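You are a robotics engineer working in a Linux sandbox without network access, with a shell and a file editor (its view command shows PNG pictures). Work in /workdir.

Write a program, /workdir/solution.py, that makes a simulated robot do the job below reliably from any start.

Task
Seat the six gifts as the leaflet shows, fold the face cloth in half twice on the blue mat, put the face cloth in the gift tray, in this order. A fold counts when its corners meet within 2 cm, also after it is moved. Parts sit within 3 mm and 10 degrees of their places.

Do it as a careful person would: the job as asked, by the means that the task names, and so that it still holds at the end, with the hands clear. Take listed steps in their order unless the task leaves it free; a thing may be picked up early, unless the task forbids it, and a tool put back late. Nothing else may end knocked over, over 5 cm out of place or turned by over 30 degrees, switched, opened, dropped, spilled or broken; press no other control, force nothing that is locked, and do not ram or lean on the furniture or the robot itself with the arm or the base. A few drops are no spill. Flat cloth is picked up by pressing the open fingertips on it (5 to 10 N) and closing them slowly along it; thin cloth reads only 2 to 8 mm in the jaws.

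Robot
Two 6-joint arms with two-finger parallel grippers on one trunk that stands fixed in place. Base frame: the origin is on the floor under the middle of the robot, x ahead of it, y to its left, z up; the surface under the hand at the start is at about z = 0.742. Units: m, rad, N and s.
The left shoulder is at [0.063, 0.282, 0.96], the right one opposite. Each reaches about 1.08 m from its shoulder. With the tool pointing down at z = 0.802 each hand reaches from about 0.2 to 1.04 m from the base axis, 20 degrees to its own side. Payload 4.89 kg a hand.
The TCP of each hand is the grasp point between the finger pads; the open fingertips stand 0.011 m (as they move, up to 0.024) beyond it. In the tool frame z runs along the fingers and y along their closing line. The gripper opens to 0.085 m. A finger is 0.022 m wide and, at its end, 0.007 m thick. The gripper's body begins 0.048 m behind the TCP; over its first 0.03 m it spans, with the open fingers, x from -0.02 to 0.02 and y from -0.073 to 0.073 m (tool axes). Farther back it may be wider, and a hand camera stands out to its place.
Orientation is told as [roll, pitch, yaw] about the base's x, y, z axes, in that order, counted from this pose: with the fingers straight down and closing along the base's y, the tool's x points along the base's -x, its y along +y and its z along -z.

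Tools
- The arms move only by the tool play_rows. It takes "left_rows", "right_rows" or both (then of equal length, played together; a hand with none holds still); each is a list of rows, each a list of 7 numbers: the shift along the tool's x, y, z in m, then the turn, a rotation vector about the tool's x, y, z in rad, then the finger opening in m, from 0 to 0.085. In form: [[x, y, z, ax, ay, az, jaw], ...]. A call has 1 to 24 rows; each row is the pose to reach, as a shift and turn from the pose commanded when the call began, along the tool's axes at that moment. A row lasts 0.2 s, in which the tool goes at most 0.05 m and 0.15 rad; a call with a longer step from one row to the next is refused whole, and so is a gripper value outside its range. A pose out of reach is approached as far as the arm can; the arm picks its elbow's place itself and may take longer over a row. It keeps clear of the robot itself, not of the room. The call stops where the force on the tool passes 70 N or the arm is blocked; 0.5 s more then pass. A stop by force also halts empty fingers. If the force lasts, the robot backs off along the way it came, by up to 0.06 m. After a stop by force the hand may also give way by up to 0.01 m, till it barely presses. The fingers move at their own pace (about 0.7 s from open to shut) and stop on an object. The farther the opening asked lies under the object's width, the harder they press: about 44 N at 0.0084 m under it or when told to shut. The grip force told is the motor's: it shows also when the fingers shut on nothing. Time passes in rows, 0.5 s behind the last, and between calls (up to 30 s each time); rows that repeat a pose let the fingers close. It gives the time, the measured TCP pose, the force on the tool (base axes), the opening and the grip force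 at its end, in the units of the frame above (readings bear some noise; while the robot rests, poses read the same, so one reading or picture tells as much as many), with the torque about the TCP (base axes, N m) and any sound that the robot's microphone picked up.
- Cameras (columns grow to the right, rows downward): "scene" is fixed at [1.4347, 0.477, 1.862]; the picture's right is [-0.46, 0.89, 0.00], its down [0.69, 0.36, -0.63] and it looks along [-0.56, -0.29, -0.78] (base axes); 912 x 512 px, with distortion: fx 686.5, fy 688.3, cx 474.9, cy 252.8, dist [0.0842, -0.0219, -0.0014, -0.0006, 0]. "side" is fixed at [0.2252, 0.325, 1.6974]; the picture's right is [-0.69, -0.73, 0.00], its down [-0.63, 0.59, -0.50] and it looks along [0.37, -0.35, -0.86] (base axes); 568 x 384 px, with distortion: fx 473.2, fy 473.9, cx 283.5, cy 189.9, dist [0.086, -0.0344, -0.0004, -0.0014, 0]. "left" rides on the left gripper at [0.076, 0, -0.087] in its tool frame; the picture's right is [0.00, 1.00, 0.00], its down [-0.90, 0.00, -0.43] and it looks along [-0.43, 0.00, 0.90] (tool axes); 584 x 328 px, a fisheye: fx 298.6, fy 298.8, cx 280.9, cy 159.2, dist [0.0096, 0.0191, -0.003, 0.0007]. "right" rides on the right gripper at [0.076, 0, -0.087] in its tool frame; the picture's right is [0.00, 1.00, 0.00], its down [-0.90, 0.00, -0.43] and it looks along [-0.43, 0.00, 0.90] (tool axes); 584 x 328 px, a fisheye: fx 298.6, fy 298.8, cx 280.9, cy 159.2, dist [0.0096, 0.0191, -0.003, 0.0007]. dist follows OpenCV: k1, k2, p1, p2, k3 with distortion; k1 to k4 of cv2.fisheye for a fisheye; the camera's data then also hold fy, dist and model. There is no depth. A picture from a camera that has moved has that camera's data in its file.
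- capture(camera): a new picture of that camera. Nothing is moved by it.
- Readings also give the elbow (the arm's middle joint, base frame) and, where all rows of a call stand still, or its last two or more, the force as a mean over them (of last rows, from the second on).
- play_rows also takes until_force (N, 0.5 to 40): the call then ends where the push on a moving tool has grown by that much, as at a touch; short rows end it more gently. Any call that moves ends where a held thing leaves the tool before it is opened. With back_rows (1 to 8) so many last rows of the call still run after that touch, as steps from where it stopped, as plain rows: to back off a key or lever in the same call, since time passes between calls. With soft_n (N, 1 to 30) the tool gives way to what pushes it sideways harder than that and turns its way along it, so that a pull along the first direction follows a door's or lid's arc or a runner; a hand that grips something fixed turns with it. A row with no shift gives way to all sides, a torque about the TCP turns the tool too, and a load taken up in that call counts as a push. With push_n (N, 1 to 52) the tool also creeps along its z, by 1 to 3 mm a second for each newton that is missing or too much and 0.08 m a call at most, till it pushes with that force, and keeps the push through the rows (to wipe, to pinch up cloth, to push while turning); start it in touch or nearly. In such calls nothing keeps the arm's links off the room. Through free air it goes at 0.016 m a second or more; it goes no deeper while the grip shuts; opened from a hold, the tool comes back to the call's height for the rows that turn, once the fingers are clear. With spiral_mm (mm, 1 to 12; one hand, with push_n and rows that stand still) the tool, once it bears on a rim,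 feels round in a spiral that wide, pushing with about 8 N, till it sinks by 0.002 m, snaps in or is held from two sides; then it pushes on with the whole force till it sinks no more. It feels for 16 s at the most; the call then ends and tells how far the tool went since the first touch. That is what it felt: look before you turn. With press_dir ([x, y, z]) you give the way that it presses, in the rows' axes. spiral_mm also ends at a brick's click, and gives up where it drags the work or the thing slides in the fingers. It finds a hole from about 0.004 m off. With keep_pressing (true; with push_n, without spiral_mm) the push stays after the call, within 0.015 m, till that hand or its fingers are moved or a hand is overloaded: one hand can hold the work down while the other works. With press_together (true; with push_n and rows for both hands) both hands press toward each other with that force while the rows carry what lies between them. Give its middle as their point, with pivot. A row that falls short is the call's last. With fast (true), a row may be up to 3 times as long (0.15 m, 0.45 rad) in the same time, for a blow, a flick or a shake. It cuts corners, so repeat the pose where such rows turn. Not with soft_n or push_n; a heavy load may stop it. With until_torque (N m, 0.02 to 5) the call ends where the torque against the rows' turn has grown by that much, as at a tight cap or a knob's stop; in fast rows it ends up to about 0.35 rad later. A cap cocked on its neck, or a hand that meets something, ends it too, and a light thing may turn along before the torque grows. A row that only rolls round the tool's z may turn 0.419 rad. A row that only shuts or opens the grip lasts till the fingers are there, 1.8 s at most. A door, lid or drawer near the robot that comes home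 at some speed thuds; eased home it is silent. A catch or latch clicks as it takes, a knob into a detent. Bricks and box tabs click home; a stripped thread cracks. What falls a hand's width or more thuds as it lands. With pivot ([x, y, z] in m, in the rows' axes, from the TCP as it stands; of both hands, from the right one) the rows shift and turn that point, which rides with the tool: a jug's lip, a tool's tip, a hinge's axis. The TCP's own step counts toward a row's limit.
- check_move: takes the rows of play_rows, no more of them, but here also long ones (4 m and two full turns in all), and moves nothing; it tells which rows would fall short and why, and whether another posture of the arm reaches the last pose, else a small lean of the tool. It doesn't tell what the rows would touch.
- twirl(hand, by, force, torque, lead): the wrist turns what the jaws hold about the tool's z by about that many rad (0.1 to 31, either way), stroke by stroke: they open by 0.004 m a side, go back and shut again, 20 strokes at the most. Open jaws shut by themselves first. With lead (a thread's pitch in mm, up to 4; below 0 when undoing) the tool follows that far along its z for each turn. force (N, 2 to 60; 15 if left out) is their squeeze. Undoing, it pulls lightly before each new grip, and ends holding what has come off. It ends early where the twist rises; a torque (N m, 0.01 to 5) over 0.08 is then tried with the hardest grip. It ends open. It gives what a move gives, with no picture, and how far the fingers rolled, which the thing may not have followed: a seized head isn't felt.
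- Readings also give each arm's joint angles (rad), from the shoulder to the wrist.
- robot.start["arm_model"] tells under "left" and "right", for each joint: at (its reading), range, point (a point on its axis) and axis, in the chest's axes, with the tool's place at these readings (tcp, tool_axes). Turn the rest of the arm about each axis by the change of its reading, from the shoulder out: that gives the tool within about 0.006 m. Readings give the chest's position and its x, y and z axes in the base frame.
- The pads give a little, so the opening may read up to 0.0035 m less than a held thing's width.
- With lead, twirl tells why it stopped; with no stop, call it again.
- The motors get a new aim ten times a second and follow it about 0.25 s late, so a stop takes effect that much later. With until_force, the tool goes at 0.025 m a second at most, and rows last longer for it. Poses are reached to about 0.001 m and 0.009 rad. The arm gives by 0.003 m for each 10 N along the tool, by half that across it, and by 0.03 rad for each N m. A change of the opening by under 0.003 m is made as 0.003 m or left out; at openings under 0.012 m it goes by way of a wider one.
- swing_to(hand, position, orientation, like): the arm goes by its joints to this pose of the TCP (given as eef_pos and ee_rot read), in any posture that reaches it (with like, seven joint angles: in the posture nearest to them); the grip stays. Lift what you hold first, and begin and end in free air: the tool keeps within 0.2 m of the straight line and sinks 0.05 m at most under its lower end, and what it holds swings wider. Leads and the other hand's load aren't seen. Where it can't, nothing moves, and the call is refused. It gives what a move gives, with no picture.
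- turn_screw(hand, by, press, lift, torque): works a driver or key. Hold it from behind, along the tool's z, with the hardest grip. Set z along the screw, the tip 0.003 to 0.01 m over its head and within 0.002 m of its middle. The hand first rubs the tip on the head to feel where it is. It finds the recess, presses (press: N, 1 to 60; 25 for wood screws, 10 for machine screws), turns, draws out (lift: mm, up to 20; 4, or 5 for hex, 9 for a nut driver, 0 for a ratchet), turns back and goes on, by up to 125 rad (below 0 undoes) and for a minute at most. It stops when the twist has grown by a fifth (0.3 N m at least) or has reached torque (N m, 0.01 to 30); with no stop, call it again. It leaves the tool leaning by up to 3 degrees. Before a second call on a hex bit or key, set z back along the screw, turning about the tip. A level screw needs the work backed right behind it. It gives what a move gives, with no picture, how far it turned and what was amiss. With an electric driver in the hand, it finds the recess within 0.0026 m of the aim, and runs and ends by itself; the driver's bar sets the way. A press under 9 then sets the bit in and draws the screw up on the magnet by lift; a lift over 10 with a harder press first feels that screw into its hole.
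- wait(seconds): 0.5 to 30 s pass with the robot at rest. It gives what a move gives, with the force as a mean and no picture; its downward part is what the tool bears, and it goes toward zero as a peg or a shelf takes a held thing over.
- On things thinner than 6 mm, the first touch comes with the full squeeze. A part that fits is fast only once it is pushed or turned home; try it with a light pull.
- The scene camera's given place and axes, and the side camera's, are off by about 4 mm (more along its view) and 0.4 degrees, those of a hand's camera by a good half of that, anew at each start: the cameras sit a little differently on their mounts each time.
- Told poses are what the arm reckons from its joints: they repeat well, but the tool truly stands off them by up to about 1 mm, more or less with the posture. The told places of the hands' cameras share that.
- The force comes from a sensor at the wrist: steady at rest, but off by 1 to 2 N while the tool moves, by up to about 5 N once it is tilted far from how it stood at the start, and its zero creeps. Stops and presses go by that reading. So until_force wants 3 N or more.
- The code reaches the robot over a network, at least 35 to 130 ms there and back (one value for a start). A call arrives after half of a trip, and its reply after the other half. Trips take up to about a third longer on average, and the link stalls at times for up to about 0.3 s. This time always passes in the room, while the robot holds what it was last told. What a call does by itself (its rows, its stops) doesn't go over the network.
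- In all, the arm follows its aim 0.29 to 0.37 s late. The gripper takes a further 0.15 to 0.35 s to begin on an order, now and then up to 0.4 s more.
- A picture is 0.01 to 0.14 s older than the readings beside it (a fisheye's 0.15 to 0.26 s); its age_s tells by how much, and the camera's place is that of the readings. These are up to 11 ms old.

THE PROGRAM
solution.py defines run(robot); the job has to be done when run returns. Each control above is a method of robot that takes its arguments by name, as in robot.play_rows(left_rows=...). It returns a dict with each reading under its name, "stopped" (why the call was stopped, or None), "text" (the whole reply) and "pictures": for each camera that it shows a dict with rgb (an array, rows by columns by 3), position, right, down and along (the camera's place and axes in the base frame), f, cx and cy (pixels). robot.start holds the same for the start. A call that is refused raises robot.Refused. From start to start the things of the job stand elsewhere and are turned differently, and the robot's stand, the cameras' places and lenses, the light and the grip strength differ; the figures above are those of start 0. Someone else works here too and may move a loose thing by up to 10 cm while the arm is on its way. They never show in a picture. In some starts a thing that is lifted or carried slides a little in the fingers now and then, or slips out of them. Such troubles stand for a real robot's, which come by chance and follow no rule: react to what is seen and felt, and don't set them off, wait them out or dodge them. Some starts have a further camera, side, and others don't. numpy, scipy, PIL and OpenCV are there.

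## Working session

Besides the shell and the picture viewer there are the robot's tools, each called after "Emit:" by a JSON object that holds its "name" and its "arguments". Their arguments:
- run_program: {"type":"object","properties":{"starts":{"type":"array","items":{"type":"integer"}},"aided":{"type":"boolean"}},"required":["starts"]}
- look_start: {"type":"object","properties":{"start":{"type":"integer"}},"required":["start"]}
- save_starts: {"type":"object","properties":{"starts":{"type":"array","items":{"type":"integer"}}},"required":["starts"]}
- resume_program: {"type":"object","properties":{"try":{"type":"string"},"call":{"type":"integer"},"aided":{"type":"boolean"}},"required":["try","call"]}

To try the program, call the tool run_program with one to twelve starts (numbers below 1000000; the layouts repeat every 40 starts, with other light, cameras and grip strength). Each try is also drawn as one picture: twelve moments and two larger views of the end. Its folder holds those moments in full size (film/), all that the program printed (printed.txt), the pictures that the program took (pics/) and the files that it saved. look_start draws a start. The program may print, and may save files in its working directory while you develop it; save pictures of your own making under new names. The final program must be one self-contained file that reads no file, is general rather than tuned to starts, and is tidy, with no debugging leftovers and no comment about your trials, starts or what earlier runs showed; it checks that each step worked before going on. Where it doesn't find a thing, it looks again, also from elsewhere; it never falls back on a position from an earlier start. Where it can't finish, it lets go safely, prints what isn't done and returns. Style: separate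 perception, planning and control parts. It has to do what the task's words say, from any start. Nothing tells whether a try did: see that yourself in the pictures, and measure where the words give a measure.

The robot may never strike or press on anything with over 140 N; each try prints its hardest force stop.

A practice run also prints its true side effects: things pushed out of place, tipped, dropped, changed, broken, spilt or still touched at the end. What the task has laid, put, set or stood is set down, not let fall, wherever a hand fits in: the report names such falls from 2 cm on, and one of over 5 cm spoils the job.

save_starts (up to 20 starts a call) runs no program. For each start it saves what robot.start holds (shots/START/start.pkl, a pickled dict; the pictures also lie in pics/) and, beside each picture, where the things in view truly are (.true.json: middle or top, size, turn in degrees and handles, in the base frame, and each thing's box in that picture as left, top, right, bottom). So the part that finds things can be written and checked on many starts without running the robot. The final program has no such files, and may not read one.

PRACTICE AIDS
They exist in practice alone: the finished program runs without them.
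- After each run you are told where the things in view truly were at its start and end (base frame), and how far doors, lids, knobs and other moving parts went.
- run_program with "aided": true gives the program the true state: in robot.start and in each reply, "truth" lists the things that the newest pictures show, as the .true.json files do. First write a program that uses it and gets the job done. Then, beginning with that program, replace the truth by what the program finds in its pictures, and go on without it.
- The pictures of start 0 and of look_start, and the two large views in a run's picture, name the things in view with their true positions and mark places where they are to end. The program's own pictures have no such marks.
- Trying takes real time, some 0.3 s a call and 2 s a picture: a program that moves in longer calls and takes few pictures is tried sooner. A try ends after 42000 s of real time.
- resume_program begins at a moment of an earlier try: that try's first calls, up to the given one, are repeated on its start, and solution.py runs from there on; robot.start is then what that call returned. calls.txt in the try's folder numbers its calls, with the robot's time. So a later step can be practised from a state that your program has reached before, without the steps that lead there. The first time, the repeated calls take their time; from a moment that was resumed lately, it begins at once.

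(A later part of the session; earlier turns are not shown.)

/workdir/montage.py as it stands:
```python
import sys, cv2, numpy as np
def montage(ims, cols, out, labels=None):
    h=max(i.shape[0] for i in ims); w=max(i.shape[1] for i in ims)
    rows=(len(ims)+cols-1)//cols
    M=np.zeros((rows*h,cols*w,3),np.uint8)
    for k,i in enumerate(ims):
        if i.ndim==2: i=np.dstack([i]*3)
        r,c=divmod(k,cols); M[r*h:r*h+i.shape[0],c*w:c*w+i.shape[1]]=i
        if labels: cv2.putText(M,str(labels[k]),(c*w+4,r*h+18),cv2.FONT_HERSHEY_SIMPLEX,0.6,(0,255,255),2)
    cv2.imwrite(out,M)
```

View /workdir/v/m0.png

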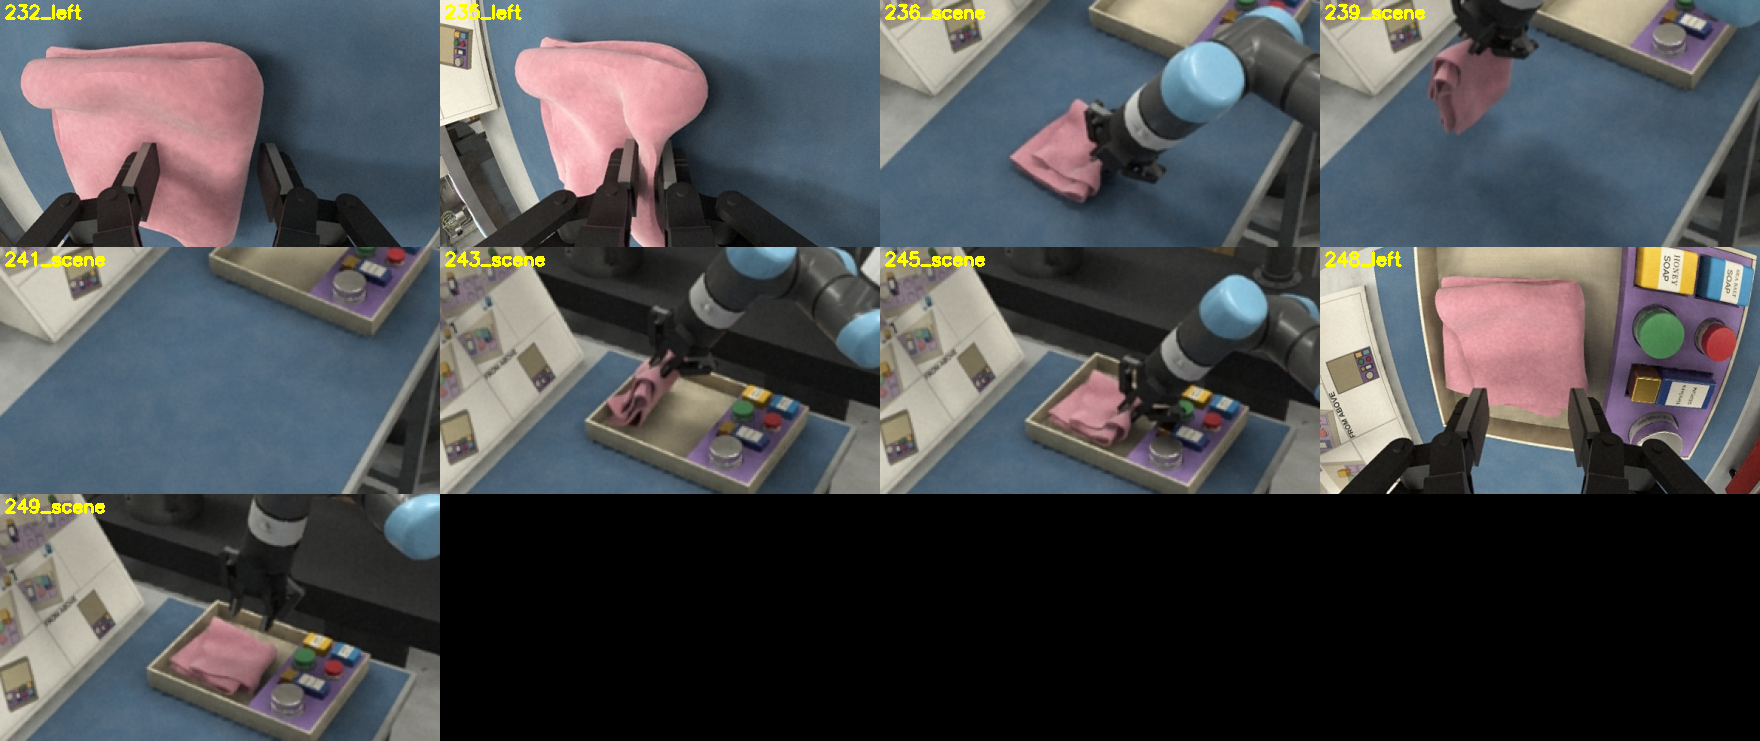

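```bash
cd /workdir && ls && cat exp/base.py
```

```text
dev.py
exp
montage.py
pics
pv.py
runs
shots
solution.py
start0
v
import numpy as np, cv2, time, pickle
from scipy.spatial.transform import Rotation as Rot
np.set_printoptions(precision=4,suppress=True,linewidth=200)
R0=np.diag([-1.,1,-1])
def down(yaw,pitch=0.,roll=0.):
    return Rot.from_euler('xyz',[roll,pitch,yaw]).as_matrix()@R0
class Rig:
    def __init__(s,robot):
        s.robot=robot; s.st=robot.start; s.truth=robot.start.get('truth')
        s.jaw={h:min(.085,max(0,s.st[h+'_width'])) for h in ('left','right')}
        for h in s.jaw:
            if s.st[h+'_grip_force']>5: s.jaw[h]=0.
    def upd(s,r):
        if 'left_eef_pos' in r: s.st=r
        if r.get('truth'): s.truth=r['truth']
        return r
    def pos(s,h): return np.array(s.st[h+'_eef_pos'])
    def rot(s,h): return Rot.from_euler('xyz',s.st[h+'_ee_rot']).as_matrix()@R0
    def get(s,n): return [t for t in s.truth if t['name']==n]
    def cap(s,c):
        r=s.upd(s.robot.capture(camera=c)); return r['pictures'][c]
    def play(s,paths,**kw):
        n=len(next(iter(paths.values()))); r=None
        for i in range(0,n,24):
            a={}
            for h,path in paths.items():
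                p,R=s.pos(h),s.rot(h)
                a[h+'_rows']=[[*map(float,R.T@(q-p)),*map(float,Rot.from_matrix(R.T@Q).as_rotvec()),float(j)] for q,Q,j in path[i:i+24]]
                s.jaw[h]=a[h+'_rows'][-1][6]
            r=s.upd(s.robot.play_rows(**a,**kw))
            if r['stopped']: (print('  stopped:',r['stopped'][:70]) if 'as was asked' not in r['stopped'] else 0); break
        return r
    def line(s,h,p,R,jaw,n):
        p0,Q=s.pos(h),s.rot(h); p=p0 if p is None else np.array(p,float); R=Q if R is None else R
        v=Rot.from_matrix(Q.T@R).as_rotvec(); jaw=s.jaw[h] if jaw is None else jaw
        return [(p0+(p-p0)*k/n,Q@Rot.from_rotvec(v*k/n).as_matrix(),jaw) for k in range(1,n+1)]
    def count(s,h,p,R,step,astep):
        d=0 if p is None else np.linalg.norm(np.array(p)-s.pos(h)); a=0 if R is None else Rot.from_matrix(s.rot(h).T@R).magnitude()
        return max(1,int(np.ceil(max(d/step,a/astep))))
    def move(s,h,p=None,R=None,jaw=None,step=.04,astep=.13,**kw):
        return s.play({h:s.line(h,p,R,jaw,s.count(h,p,R,step,astep))},**kw)
    def move2(s,goals,step=.04,astep=.13,**kw):
        n=max(s.count(h,g[0],g[1],step,astep) for h,g in goals.items())
        return s.play({h:s.line(h,g[0],g[1],g[2] if len(g)>2 else None,n) for h,g in goals.items()},**kw)
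    def show(s,h,tag=''):
        st=s.st; print(tag,'t',st['time'],h,st[h+'_eef_pos'],st[h+'_ee_rot'],'F',st[h+'_ft_force'],'w',st[h+'_width'],'g',st[h+'_grip_force'])
    def look(s,h,target,dist,yaw,tilt=0.):
        R=down(yaw,np.radians(25.5)-tilt); al=R@np.array([-.431,0,.9024])
        s.move(h,np.array(target)-al*dist-R@np.array([.076,0,-.087]),R); return s.cap(h)
    def cloth(s,c='scene',tag=''):
        s.cap(c); t=s.get('face cloth')
        if not t: print(tag,'no cloth'); return None
        t=t[0]; print(tag,'own',t['own_corners'],t.get('lies_open'),t['top_z'],[(k,v) for k,v in t.items() if k not in('own_corners','lies_open','corners','name','box','centre','top_z')]); return np.array(t['own_corners'])
    def pinch(s,h,xy,yaw,w=0.04,F=7,tilt=0.):
        R=down(yaw,tilt); s.move(h,[xy[0],xy[1],0.83],R,w); s.move(h,[xy[0],xy[1],0.778],R,w)
        s.move(h,[xy[0],xy[1],0.75],R,w,step=0.002,until_force=4); s.show(h,'touch')
        rows=[[0,0,0,0,0,0,w]]*2+[[0,0,0,0,0,0,float(x)] for x in np.linspace(w,0,9)[1:]]+[[0,0,0,0,0,0,0]]*2
        s.upd(s.robot.play_rows(**{h+'_rows':rows},push_n=F)); s.jaw[h]=0; s.show(h,'pinched')
    def go(s,h,p,R,jaw=None,step=.04,**kw):
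        p0=s.pos(h);Q=s.rot(h);p=np.array(p,float); r0=ik(h,p0,Q)[1]; r1=ik(h,p,R)[1]; jaw=s.jaw[h] if jaw is None else jaw
        def at(t):
            q=p0+(p-p0)*t; z=unit(Q[:,2]*(1-t)+R[:,2]*t); a=wrist(h,q,z)[0]; r=r0+(r1-r0)*t
            x=-(a*np.cos(r)+np.cross(-z,a)*np.sin(r)); return q,np.stack([x,np.cross(z,x),z],1),jaw
        n=max(1,int(np.ceil(np.linalg.norm(p-p0)/step)))
        while True:
            P=[at(k/n) for k in range(n+1)]
            if max(Rot.from_matrix(a[1].T@b[1]).magnitude() for a,b in zip(P,P[1:]))<.13: break
            n+=1
        r=s.play({h:P[1:]},**kw)
        if np.linalg.norm(s.pos(h)-p)>.004 and not r['stopped']: print('SHORT',s.pos(h),p,ik(h,p,R))
        return r
def unit(v): return v/np.linalg.norm(v)
def wrist(h,p,z):
    sg=1 if h=='left' else -1; W=np.array(p)-.242*z-[.06,.42*sg,.96]
    phi=np.arctan2(W[1],W[0])+sg*np.arcsin(.134/np.hypot(W[0],W[1])); n=np.array([-np.sin(phi),np.cos(phi),0])
    a=unit(np.cross(z,n)); w=W-.1*a; w-=n*(w@n); return a,np.linalg.norm(w)
def ik(h,p,R):
    a,d=wrist(h,p,R[:,2]); return .817-d,np.arctan2(np.cross(a,-R[:,0])@-R[:,2],a@-R[:,0])
def rz(a): return np.array([[np.cos(a),-np.sin(a)],[np.sin(a),np.cos(a)]])
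def project(p,P):
    P=np.asarray(P,float); d=P-np.asarray(p['position'])
    x=d@np.asarray(p['right']); y=d@np.asarray(p['down']); z=d@np.asarray(p['along'])
    k=p['dist']
    if p['model']=='fisheye':
        r=np.hypot(x,y); th=np.arctan2(r,z); t2=th*th
        s=th*(1+t2*(k[0]+t2*(k[1]+t2*(k[2]+t2*k[3]))))/np.maximum(r,1e-9)
        a,b=x*s,y*s
    else:
        z=np.maximum(z,1e-3); a,b=x/z,y/z; r2=np.minimum(a*a+b*b,2.0); g=1+r2*(k[0]+r2*(k[1]+r2*k[4]))
        a,b=a*g+2*k[2]*a*b+k[3]*(r2+2*a*a), b*g+k[2]*(r2+2*b*b)+2*k[3]*a*b
    return np.stack([p['f']*a+p['cx'],p['fy']*b+p['cy']],-1)
def top(p,c,size,res=0.001,z=0.747):
    n=int(size/res); u,v=np.meshgrid((np.arange(n)-n/2)*res,(np.arange(n)-n/2)*res)
    P=np.stack([c[0]+u,c[1]-v,u*0+z],-1); q=project(p,P).astype(np.float32)
    return cv2.remap(np.ascontiguousarray(p['rgb']),q[...,0],q[...,1],cv2.INTER_LINEAR),P
def pink(im):
    f=im.astype(float)+5; return (f[...,0]>1.15*f[...,1])&(f[...,0]>.95*f[...,2])
def inward(pic,c):
    im,P=top(pic,c,.08); m=pink(im)&(np.linalg.norm(P[...,:2]-c[:2],axis=-1)<.035); return unit(P[m][:,:2].mean(0)-c[:2])
def reach(h,tip,yaw,margin=.02):
    """tool pose whose closed fingertips are at tip, leaning outward as little as needed"""
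    sg=1 if h=='left' else -1; r=unit(np.array([tip[0]-.06,tip[1]-.42*sg,0]))
    for t in np.arange(0,1.5,.05):
        R=Rot.from_rotvec(np.cross(r,[0,0,1])*t).as_matrix()@down(yaw); p=np.array(tip)-.024*R[:,2]
        if ik(h,p,R)[0]>margin: break
    return p,R
def wrap(a,p=2*np.pi): return (a+p/2)%p-p/2
def path(g,h,pts,step=.025,**kw):
    """pts: (x,y,z,yaw) of the fingertips"""
    out=[(g.pos(h),g.rot(h),g.jaw[h])]
    for q in pts:
        p,R=reach(h,q[:3],q[3]) if len(q)==4 else q
        p0,Q,j=out[-1]; v=Rot.from_matrix(Q.T@R).as_rotvec(); n=max(1,int(np.ceil(max(np.linalg.norm(p-p0)/step,np.linalg.norm(v)/.13))))
        out+=[(p0+(p-p0)*k/n,Q@Rot.from_rotvec(v*k/n).as_matrix(),j) for k in range(1,n+1)]
    return g.play({h:out[1:]},**kw)
def view(g,h='left',at=(.56,-.03,1.05)):
    g.move(h,g.pos(h)+[0,0,.06]); g.go(h,at,down(0),.085); pic=g.cap(h); t=g.get('face cloth')[0]; c=np.array(t['own_corners']); print(c.tolist(),t['lies_open'],t['top_z'],'t',g.st['time']); return pic,c
def wipe(g,h,a,b,yaw,F=4,w=0.):
    R=down(yaw); g.go(h,[*a,.83],R,w); g.move(h,[*a,.785],R,w); g.move(h,[*a,.75],R,w,step=.002,until_force=3); g.show(h,'touch')
    d=R.T@np.array([*(np.array(b)-a),0]); n=int(np.ceil(np.linalg.norm(d)/.008))
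    g.upd(g.robot.play_rows(**{h+'_rows':[[*map(float,d*k/n),0,0,0,w] for k in [0,0]+list(range(1,n+1))]},push_n=F)); g.show(h,'wiped')
def ext(w): return .024-.057+np.sqrt(.057**2-(w/2-.0063)**2)
def v3(a,z=0.): return np.array([a[0],a[1],z])
def pinch2(g,h,xy,R,w,shift=(0,0),F=7,n=6,z0=.755):
    P=lambda z: v3(xy,z)-R[:,2]*ext(w)
    g.go(h,P(.82),R,w); g.move(h,P(z0),R,w); g.move(h,P(.73),R,w,step=.002,until_force=3); g.show(h,'touch')
    d=R.T@v3(shift)
    rows=[[*map(float,d*k/n),0,0,0,w*(1-k/n)] for k in [0,0]+list(range(1,n+1))+[n]]
    g.upd(g.robot.play_rows(**{h+'_rows':rows},push_n=F,press_dir=[float(x) for x in R.T@[0,0,-1]])); g.jaw[h]=0; g.show(h,'pinched')
def lean(R,d,a): return Rot.from_rotvec(np.cross([0,0,1],v3(d))*a).as_matrix()@R
def arc(g,h,a,b,R,d,l0,l1,H,zend,n=10,step=.02):
    pts=[]
    for t in np.linspace(0,1,n+1)[1:]:
        s=(1-np.cos(np.pi*t))/2*.5+t*.5; Q=lean(R,d,l0+(l1-l0)*t)
        pts.append((v3(a+(b-a)*s,.746+(zend-.746)*t+H*np.sin(np.pi*t))-.024*Q[:,2],Q))
    path(g,h,pts[:n//2],step); g.cloth(); path(g,h,pts[n//2:],step); g.show(h,'over'); g.cloth()
def pinchN(g,G,w,F=7,n=6,z=.749):
    """G: hand -> (xy,R,shift)"""
    P=lambda h,z: v3(G[h][0],z)-G[h][1][:,2]*ext(w)
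    for h in G: g.go(h,P(h,.83),G[h][1],w)
    g.move2({h:(P(h,z+.011*abs(G[h][1][2,0])),G[h][1]) for h in G},step=.015)
    for h in G: g.show(h,'touch')
    a={}
    for h in G:
        d=G[h][1].T@v3(G[h][2]); a[h+'_rows']=[[*map(float,d*k/n),0,0,0,w*(1-k/n)] for k in [0,0,0,0]+list(range(1,n+1))+[n]]; g.jaw[h]=0
    g.upd(g.robot.play_rows(**a,push_n=F))
    for h in G: g.show(h,'pinched')
def arcN(g,G,d,l1,H,zend,n=16):
    """G: hand -> end xy"""
    paths={}
    for h,b in G.items():
        R=g.rot(h); a=g.pos(h)+.024*R[:,2]; paths[h]=[]
        for t in np.linspace(0,1,n+1)[1:]:
            s=(1-np.cos(np.pi*t))/2*.5+t*.5; Q=lean(R,d,l1*t)
            paths[h].append((v3(a[:2]+(b-a[:2])*s,a[2]+(zend-a[2])*t+H*np.sin(np.pi*t))-.024*Q[:,2],Q,0.))
    g.play({h:p[:n//2] for h,p in paths.items()}); g.cloth(); g.play({h:p[n//2:] for h,p in paths.items()})
    for h in G: g.show(h,'over')
    g.cloth()
def scoop(g,h,edge,d,yaw,inset=.038,w0=.05,hh=.008,w1=.012,n=14,sink=.0015,zm=.742):
    def pose(w,up=0):
        al=np.arcsin(hh/(w+.007)); R=lean(down(yaw),d,-al); y=R[:,1]*np.sign(R[:2,1]@d)
        inner=v3(edge+d*inset,zm+hh-sink+up)
        return inner-y*w/2-R[:,2]*ext(w),R,w
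    g.go(h,*pose(w0,.07)); g.move(h,*pose(w0,.008)); g.move(h,*pose(w0),step=.003); g.show(h,'touch'); g.cap(h)
    g.play({h:[pose(w) for w in np.linspace(w0,w1,n+1)[1:]]}); g.show(h,'scooped')
    g.move(h,jaw=0); g.show(h,'shut')
def peek(g,h,xy,yaw,z=.80,pitch=-.55):
    R=down(yaw,pitch); al=R@np.array([-.431,0,.9024]); p=v3(xy,.755)-al*.15-R@np.array([.076,0,-.087]); p[2]=max(p[2],z)
    g.go(h,p+[0,0,.05],R,.085); g.go(h,p,R); g.cloth(h); g.go(h,p+[0,0,.05],R)
```

```bash
cd /workdir && for f in e3 e6 e9 e10 e11 e12; do echo "#### $f"; cat exp/$f.py; done; cat dev.py pv.py
```

```text
#### e3
def run(robot):
    g=Rig(robot); t0=time.time(); h='left'
    T=g.get('gift tray')[0]; ty=np.radians(T['yaw']); tc=np.array(T['centre'][:2])
    S=g.get('guest soap')
    L=[(g.get('face cream jar')[0],(-70.5,-88.3),0),(g.get('serum bottle')[0],(-15.7,-88.4),1),(g.get('eye cream pot')[0],(31.6,-63.5),0),(g.get('lip balm pot')[0],(31.6,-114.7),0),(S[0],(77.6,-63.5),2),(S[1],(77.6,-114),2)]
    g.move('right',[0.45,-0.4,1.2])
    for k,(o,pk,sym) in enumerate(L):
        c=np.array(o['centre'][:2]); w=o['size'][0]; t=tc+rz(ty)@np.array(pk)/1000
        best=None
        for f in (0,np.pi):
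            yp=ty+f+(0 if k==0 else np.pi/2)
            for f2 in ([0,np.pi] if sym==2 else [0]):
                yg=yp if sym==0 else np.radians(o['yaw'])+np.pi/2+f+f2
                a,b=ik(h,[*c,.8],down(yg))[1],ik(h,[*t,.8],down(yp))[1]
                cost=max(abs(a),abs(b))
                if best is None or cost<best[0]: best=(cost,yg,yp)
        _,yg,yp=best; z=0.742+o['size'][2]-0.011+0.023
        g.go(h,[*c,.88],down(yg),w+.025); g.cap(h)
        g.go(h,[*c,z],down(yg),step=.025); g.move(h,jaw=w-.005); g.show(h,'grip '+o['name'])
        g.go(h,[*c,.86],down(yg)); g.go(h,[*t,.86],down(yp)); g.go(h,[*t,z+.034],down(yp)); g.cap(h)
        g.go(h,[*t,z],down(yp),step=.002,until_force=5); g.show(h,'down %.4f'%(g.pos(h)[2]-z))
        g.move(h,jaw=w+.003); g.show(h,'open'); g.go(h,[*t,.88],down(yp))
    g.look(h,[*(tc+rz(ty)@[0,-.088]),.77],.24,0)
    print([t for t in g.truth if 'tilt' in t])
    print('real',time.time()-t0, g.st['time'])
#### e6
def run(robot):
    g=Rig(robot); t0=time.time(); h='left'
    c=np.array(g.get('face cloth')[0]['own_corners']); pic=robot.start['pictures']['left']
    S=np.array([[1,1],[1,-1],[-1,-1],[-1,1]])*.125
    for k in (3,1,2,0):
        m=c[:,:2].mean(0); z=(c[:,0]-m[0])+1j*(c[:,1]-m[1]); s=S[:,0]+1j*S[:,1]
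        a=np.angle(np.sum(z*s.conj())); o=c[(k+2)%4,:2]; tgt=o+2*rz(a)@S[k]
        d=inward(pic,c[k]); yaw=wrap(np.arctan2(d[1],d[0]),np.pi); d2=-unit(rz(a)@S[k]); y2=yaw+wrap(np.arctan2(d2[1],d2[0])-np.arctan2(d[1],d[0]))
        g.pinch(h,c[k,:2]+d*.035,yaw,.045); 
        if k==3: print(g.st['text'])
        g.cap(h); g.upd(robot.wait(seconds=1)); g.show(h)
        p=g.pos(h); e=tgt+d2*.03
        path(g,h,[(p[0],p[1],.775,yaw),(*e,.775,y2),(*e,.752,y2)],step=.015); g.show(h)
        g.move(h,jaw=.04); g.move(h,g.pos(h)+[0,0,.07]); g.go(h,[.55,-.03,1.05],down(0),.085); pic=g.cap(h); t=g.get('face cloth')[0]; c=np.array(t['own_corners']); print(c.tolist(),t['lies_open'])
    print('real',time.time()-t0, g.st['time'])
#### e9
def run(robot):
    g=Rig(robot); t0=time.time(); h='left'
    c=np.array(g.get('face cloth')[0]['own_corners'])[:,:2]
    w=.04; e=unit(c[3]-c[2]); G={}; E={}
    for h,a,b,s in (('left',c[3],c[0],1),('right',c[2],c[1],-1)):
        d=unit(b-a); yd=np.arctan2(d[1],d[0])
        G[h]=(a-s*e*.013+d*(.005+w/2),down(yd-s*np.pi/2),d*w*.4); E[h]=b-s*e*.013-d*.04
    pinchN(g,G,w); g.cloth('right')
    arcN(g,E,d,0,.065,.760)
    g.move2({h:(g.pos(h)+v3(d)*.012,None,.035) for h in G},step=.003); g.cloth('right'); g.cap('left')
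    g.move2({h:(g.pos(h)+v3(d)*.06,None) for h in G},step=.01); g.cloth('right'); g.cap('left')
    g.move('right',g.pos('right')+[0,0,.06]); g.go('right',[.45,-.2,.9],down(.6,-.6))
    view(g)
    print('real',time.time()-t0, g.st['time'])
#### e10
def run(robot):
    g=Rig(robot); t0=time.time(); h='left'
    c=np.array(g.get('face cloth')[0]['own_corners'])[:,:2]
    w=.045; a=(c[0]+c[3])/2; b=(c[1]+c[2])/2; d=unit(b-a); e=unit(np.array([-1,.17])); yd=np.arctan2(d[1],d[0])
    E={h:b+e*.055-d*.05}; G=E
    scoop(g,h,a+e*.055,d,yd+np.pi/2); g.cloth('left')
    arcN(g,E,d,0.43,.065,.772)
    g.move2({h:(g.pos(h)+v3(d)*.012,None,.04) for h in G},step=.003); g.cloth('left')
    g.move2({h:(g.pos(h)+v3(d)*.08,None) for h in G},step=.01); g.cloth('left')
    view(g); g.cap('scene')
    print('real',time.time()-t0, g.st['time'])
#### e11
def run(robot):
    g=Rig(robot); t0=time.time(); h='left'
    c=np.array(g.get('face cloth')[0]['own_corners'])[:,:2]
    d=unit(np.array([-.11,-1])); e=np.array([-1,.11])
    peek(g,h,[.76,-.065],-2.6,.815)
    for F in (1.5,3):
        a=c[0]+e*.015-d*.05; R=down(0)
        g.go(h,[*a,.85],R,0); g.move(h,[*a,.80],R); g.move(h,[*a,.77],R,step=.002,until_force=2); g.show(h,'touch')
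        v=R.T@v3(d*.03); n=8
        g.upd(g.robot.play_rows(**{h+'_rows':[[*map(float,v*k/n),0,0,0,0] for k in [0,0]+list(range(1,n+1))]},push_n=F)); g.show(h,'wiped')
        g.move(h,g.pos(h)+[0,0,.06]); peek(g,h,[.76,-.065],-2.6,.815)
        c=np.array(g.get('face cloth')[0]['own_corners'])[:,:2]
    view(g); g.cap('scene')
    print('real',time.time()-t0, g.st['time'])
#### e12
def run(robot):
    g=Rig(robot); t0=time.time(); h='left'
    c=np.array(g.get('face cloth')[0]['own_corners'])[:,:2]
    d=unit(np.array([-.11,-1])); e=np.array([-1,.11])
    def rep(tag,dd):
        c=g.cloth(h)[:,:2]; ee=np.array([dd[1],-dd[0]]); print(tag,np.round((c-c[1])@dd*1000),np.round((c-c[1])@ee*1000))
    rep('before',d)
    if V==1: a=c[1]+e*.055-d*.122; dd=d
    if V==2: a=c[1]-e*.012-d*.04; dd=e
    if V==4: a=c[1]+e*.115-d*.05; dd=-e
    yaw=wrap(np.arctan2(dd[1],dd[0])+np.pi/2,np.pi)
    scoop(g,h,a,dd,yaw,inset=.042,w0=.055,hh=.015,w1=.02); g.cloth(h); g.cloth()
    R=g.rot(h); p=g.pos(h)
    g.go('right',[.45,-.25,1.1],down(.6,-.2))
    path(g,h,[(p+v3(dd*.015,.05),R),(p+v3(dd*.06,.12),R),(p+v3(dd*.09,.17),R)],.015); g.show(h); g.cloth()
    tc=np.array([.361,-.11]); ty=np.radians(178); k=np.round((np.arctan2(dd[1],dd[0])-ty)/(np.pi/2)); ya=ty+k*np.pi/2; d2=np.array([np.cos(ya),np.sin(ya)])
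    turn=wrap(ya-np.arctan2(dd[1],dd[0])); R=Rot.from_rotvec([0,0,turn]).as_matrix()@R
    end=v3(tc-d2*.04,p[2]+.008)
    path(g,h,[(end+v3(d2*.10,.16),R)],.03); g.cloth()
    path(g,h,[(end+v3(d2*.10,.115),R),(end+v3(d2*.05,.07),R)],.01); g.cloth()
    path(g,h,[(end+v3(d2*.015,.025),R),(end,R)],.01); g.show(h); g.cloth()
    g.move(h,g.pos(h)+[0,0,.006],lean(R,d2,.35),.045,step=.002,astep=.05); g.show(h); g.move(h,g.pos(h)+[0,0,.08]); rep('after',rz(turn)@d); g.cloth()
    print('real',time.time()-t0, g.st['time'])
import json,pickle,numpy as np,cv2
from montage import montage
np.set_printoptions(precision=4,suppress=True,linewidth=200)
def load(s): return pickle.load(open(f'/workdir/shots/{s}/start.pkl','rb'))
def truth(s):
    out=[]
    for c in ['scene','side','left','right']:
        try: T=json.load(open(f'/workdir/shots/{s}/pics/000_{c}.true.json'))['things']
        except FileNotFoundError: continue
        for t in T:
            if not any(o['name']==t['name'] and o.get('centre')==t.get('centre') and o.get('top')==t.get('top') for o in out): out.append(t)
    return out
def get(T,n): return [t for t in T if t['name']==n]
def project(p,P):
    P=np.asarray(P,float); d=P-np.asarray(p['position'])
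    x=d@np.asarray(p['right']); y=d@np.asarray(p['down']); z=d@np.asarray(p['along'])
    k=p['dist']
    if p['model']=='fisheye':
        r=np.hypot(x,y); th=np.arctan2(r,z); t2=th*th
        s=th*(1+t2*(k[0]+t2*(k[1]+t2*(k[2]+t2*k[3]))))/np.maximum(r,1e-9)
        a,b=x*s,y*s
    else:
        z=np.maximum(z,1e-3); a,b=x/z,y/z; r2=np.minimum(a*a+b*b,2.0); g=1+r2*(k[0]+r2*(k[1]+r2*k[4]))
        a,b=a*g+2*k[2]*a*b+k[3]*(r2+2*a*a), b*g+k[2]*(r2+2*b*b)+2*k[3]*a*b
    return np.stack([p['f']*a+p['cx'],p['fy']*b+p['cy']],-1)
def rect(p,o,ex,ey,w,h,res):
    u,v=np.meshgrid((np.arange(int(w/res))+.5)*res-w/2,(np.arange(int(h/res))+.5)*res-h/2)
    P=np.asarray(o)+u[...,None]*np.asarray(ex)+v[...,None]*np.asarray(ey)
    q=project(p,P).astype(np.float32)
    return cv2.remap(np.ascontiguousarray(p['rgb'][:,:,::-1]),q[...,0],q[...,1],cv2.INTER_CUBIC)
def loadpic(path):
    p=json.load(open(path[:-4]+'.json')); p['rgb']=cv2.imread(path)[:,:,::-1].copy()
    for k in ['position','right','down','along','dist']: p[k]=np.array(p[k],float)
    return p
import sys,glob,cv2,os
from montage import montage
d=sorted(glob.glob('runs/*'))[-1] if sys.argv[1]=='-' else glob.glob('runs/'+sys.argv[1]+'*')[0]
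f=[x for x in sorted(glob.glob(d+'/pics/*.png')) if '/000_' not in x]
if len(sys.argv)>2: f=eval('f['+sys.argv[2]+']')
from dev import loadpic,project
def rd(x):
    im=cv2.imread(x)
    if 'scene' in x and 'C' in os.environ:
        u,v=project(loadpic(x),eval(os.environ['C'],{'i':f.index(x)})).astype(int); im=im[max(v-80,0):v+80,max(u-142,0):u+142]
    return im
ims=[rd(x) for x in f]
W=int(os.environ.get('W',584))
ims=[cv2.resize(i,(W,int(W*328/584)),interpolation=cv2.INTER_AREA) for i in ims]
montage(ims,1760//W,'v/m0.png',[os.path.basename(x)[:-4] for x in f]); print(d,len(f))
```

View /workdir/start0/pics/000_scene.png

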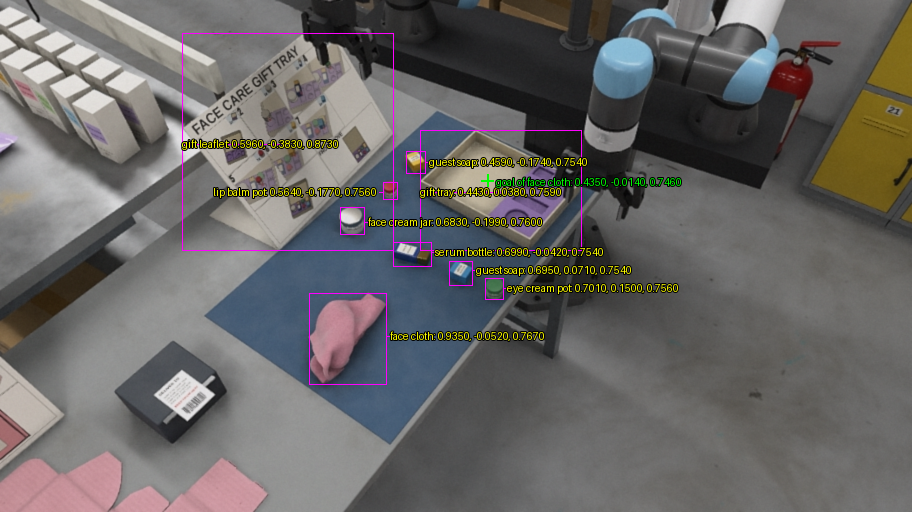

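```bash
cd /workdir && ls runs runs/* | head -80; cat runs/017*/printed.txt; cat shots/23/pics/000_scene.true.json | head -c 4000
```

```text
runs:
003_start0
004_start0
005_start23
006_start23
007_start23
008_start23
009_start23
010_start23
011_start23
012_start23
013_start23
014_start23
015_start23
016_start23
017_start23

runs/003_start0:
calls.txt
film
film.png
pics
printed.txt
solution.py

runs/004_start0:
calls.txt
film
film.png
pics
printed.txt
solution.py

runs/005_start23:
calls.txt
film
film.png
pics
printed.txt
solution.py

runs/006_start23:
calls.txt
film
film.png
pics
printed.txt
solution.py

runs/007_start23:
calls.txt
film
film.png
pics
printed.txt
solution.py

runs/008_start23:
calls.txt
film
film.png
pics
printed.txt
solution.py

runs/009_start23:
calls.txt
film
film.png
pics
printed.txt
solution.py

runs/010_start23:
calls.txt
film
film.png
pics
printed.txt
solution.py
 own [[0.739, -0.122, 0.768], [0.744, -0.13, 0.745], [0.756, -0.132, 0.749], [0.752, -0.141, 0.756]] 0.27 0.784 []
before [-7.  0.  1. 10.] [  6.   0. -12.  -9.]
touch t 280.7 left [0.7018, -0.0132, 0.7694] [-0.249, 0.002, -0.106] F [-0.4, -0.7, 2.8] w 0.055 g 0.1
scooped t 284.2 left [0.7005, -0.0214, 0.7709] [-0.579, -0.003, -0.114] F [0.0, 4.0, 5.4] w 0.0208 g 2.5
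shut t 286.2 left [0.7009, -0.0222, 0.7731] [-0.585, -0.002, -0.112] F [0.6, 1.9, 9.4] w 0.0102 g 22.0
 own [[0.745, -0.111, 0.77], [0.745, -0.131, 0.745], [0.758, -0.133, 0.749], [0.754, -0.142, 0.757]] 0.25 0.782 []
 own [[0.745, -0.111, 0.77], [0.745, -0.131, 0.745], [0.758, -0.133, 0.749], [0.754, -0.142, 0.757]] 0.25 0.782 []
 t 292.5 left [0.6904, -0.1132, 0.9381] [-0.581, 0.002, -0.112] F [0.9, -1.3, -0.4] w 0.0096 g 20.4
 own [[0.747, -0.157, 0.86], [0.745, -0.128, 0.804], [0.753, -0.136, 0.81], [0.743, -0.154, 0.809]] 0.13 0.943 []
 own [[0.419, -0.213, 0.862], [0.414, -0.182, 0.806], [0.423, -0.19, 0.811], [0.414, -0.209, 0.811]] 0.12 0.944 []
 own [[0.42, -0.169, 0.775], [0.416, -0.175, 0.749], [0.424, -0.191, 0.749], [0.41, -0.199, 0.782]] 0.18 0.855 []
 t 301.2 left [0.3623, -0.0692, 0.7826] [-0.588, -0.003, -0.035] F [1.0, -2.0, 2.2] w 0.0096 g 20.5
 own [[0.423, -0.149, 0.773], [0.415, -0.174, 0.749], [0.423, -0.19, 0.752], [0.414, -0.196, 0.761]] 0.26 0.788 []
 t 303.5 left [0.3621, -0.0693, 0.7875] [-0.229, 0.0, -0.033] F [0.3, -0.7, -0.2] w 0.0448 g 0.0
 own [[0.425, -0.149, 0.773], [0.415, -0.172, 0.749], [0.423, -0.188, 0.752], [0.415, -0.194, 0.761]] 0.28 0.788 []
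after [-23.   0.  16.  22.] [-9.  0. -9. -1.]
 own [[0.425, -0.149, 0.773], [0.415, -0.172, 0.749], [0.423, -0.188, 0.752], [0.415, -0.194, 0.761]] 0.28 0.788 []
real 128.70228052139282 304.5
{"time_s": 0.0, "things": [{"name": "gift tray", "centre": [0.363, -0.057, 0.759], "size": [0.21, 0.29, 0.035], "yaw": 178.0, "tilt": 0, "foot_top_z": [0.742, 0.777], "box": [409, 142, 554, 239]}, {"name": "face cream jar", "centre": [0.619, -0.235, 0.76], "size": [0.048, 0.048, 0.036], "yaw": 145.0, "tilt": 0, "foot_top_z": [0.742, 0.778], "box": [350, 214, 373, 239]}, {"name": "serum bottle", "centre": [0.65, 0.059, 0.754], "size": [0.028, 0.075, 0.024], "yaw": 150.0, "tilt": 0, "foot_top_z": [0.742, 0.766], "box": [454, 269, 482, 303]}, {"name": "eye cream pot", "centre": [0.517, -0.075, 0.756], "size": [0.034, 0.034, 0.029], "yaw": -99.0, "tilt": 0, "foot_top_z": [0.742, 0.771], "box": [437, 215, 453, 234]}, {"name": "lip balm pot", "centre": [0.558, 0.084, 0.756], "size": [0.028, 0.028, 0.028], "yaw": 130.0, "tilt": 0, "foot_top_z": [0.742, 0.77], "box": [492, 251, 504, 269]}, {"name": "guest soap", "centre": [0.544, -0.159, 0.754], "size": [0.03, 0.04, 0.025], "yaw": 21.0, "tilt": 0, "foot_top_z": [0.742, 0.767], "box": [398, 211, 418, 228]}, {"name": "guest soap", "centre": [0.458, 0.138, 0.754], "size": [0.03, 0.04, 0.025], "yaw": 76.0, "tilt": 0, "foot_top_z": [0.742, 0.767], "box": [528, 229, 550, 251]}, {"name": "face cloth", "centre": [0.831, -0.016, 0.768], "corners": [[0.721, -0.065, 0.745], [0.914, -0.017, 0.76], [0.873, 0.055, 0.754], [0.721, -0.021, 0.75]], "top_z": 0.804, "own_corners": [[0.903, 0.014, 0.745], [0.793, -0.038, 0.747], [0.721, -0.065, 0.745], [0.887, -0.053, 0.774]], "lies_open": 0.25, "box": [351, 289, 418, 382]}, {"name": "blue mat", "top": [0.615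, -0.066, 0.742], "size": [0.744, 0.456], "yaw": -179.0}, {"name": "gift tray", "top": [0.361, -0.11, 0.746], "size": [0.198, 0.172], "yaw": 178.0}, {"name": "gift leaflet", "centre": [0.497, -0.417, 0.873], "size": [0.42, 0.193, 0.265], "yaw": -179.0, "tilt": 0, "foot_top_z": [0.74, 1.005], "box": [210, 34, 410, 245]}, {"name": "boxed perfume", "centre": [0.778, -0.653, 0.925], "size": [0.056, 0.052, 0.13], "yaw": 98.0, "tilt": 0, "foot_top_z": [0.86, 0.99], "box": [95, 111, 170, 184]}]}
```

```bash
cd /workdir && cat exp/base.py exp/e12.py > solution.py && echo "V=2" >> solution.py
```

```text
(no output)
```

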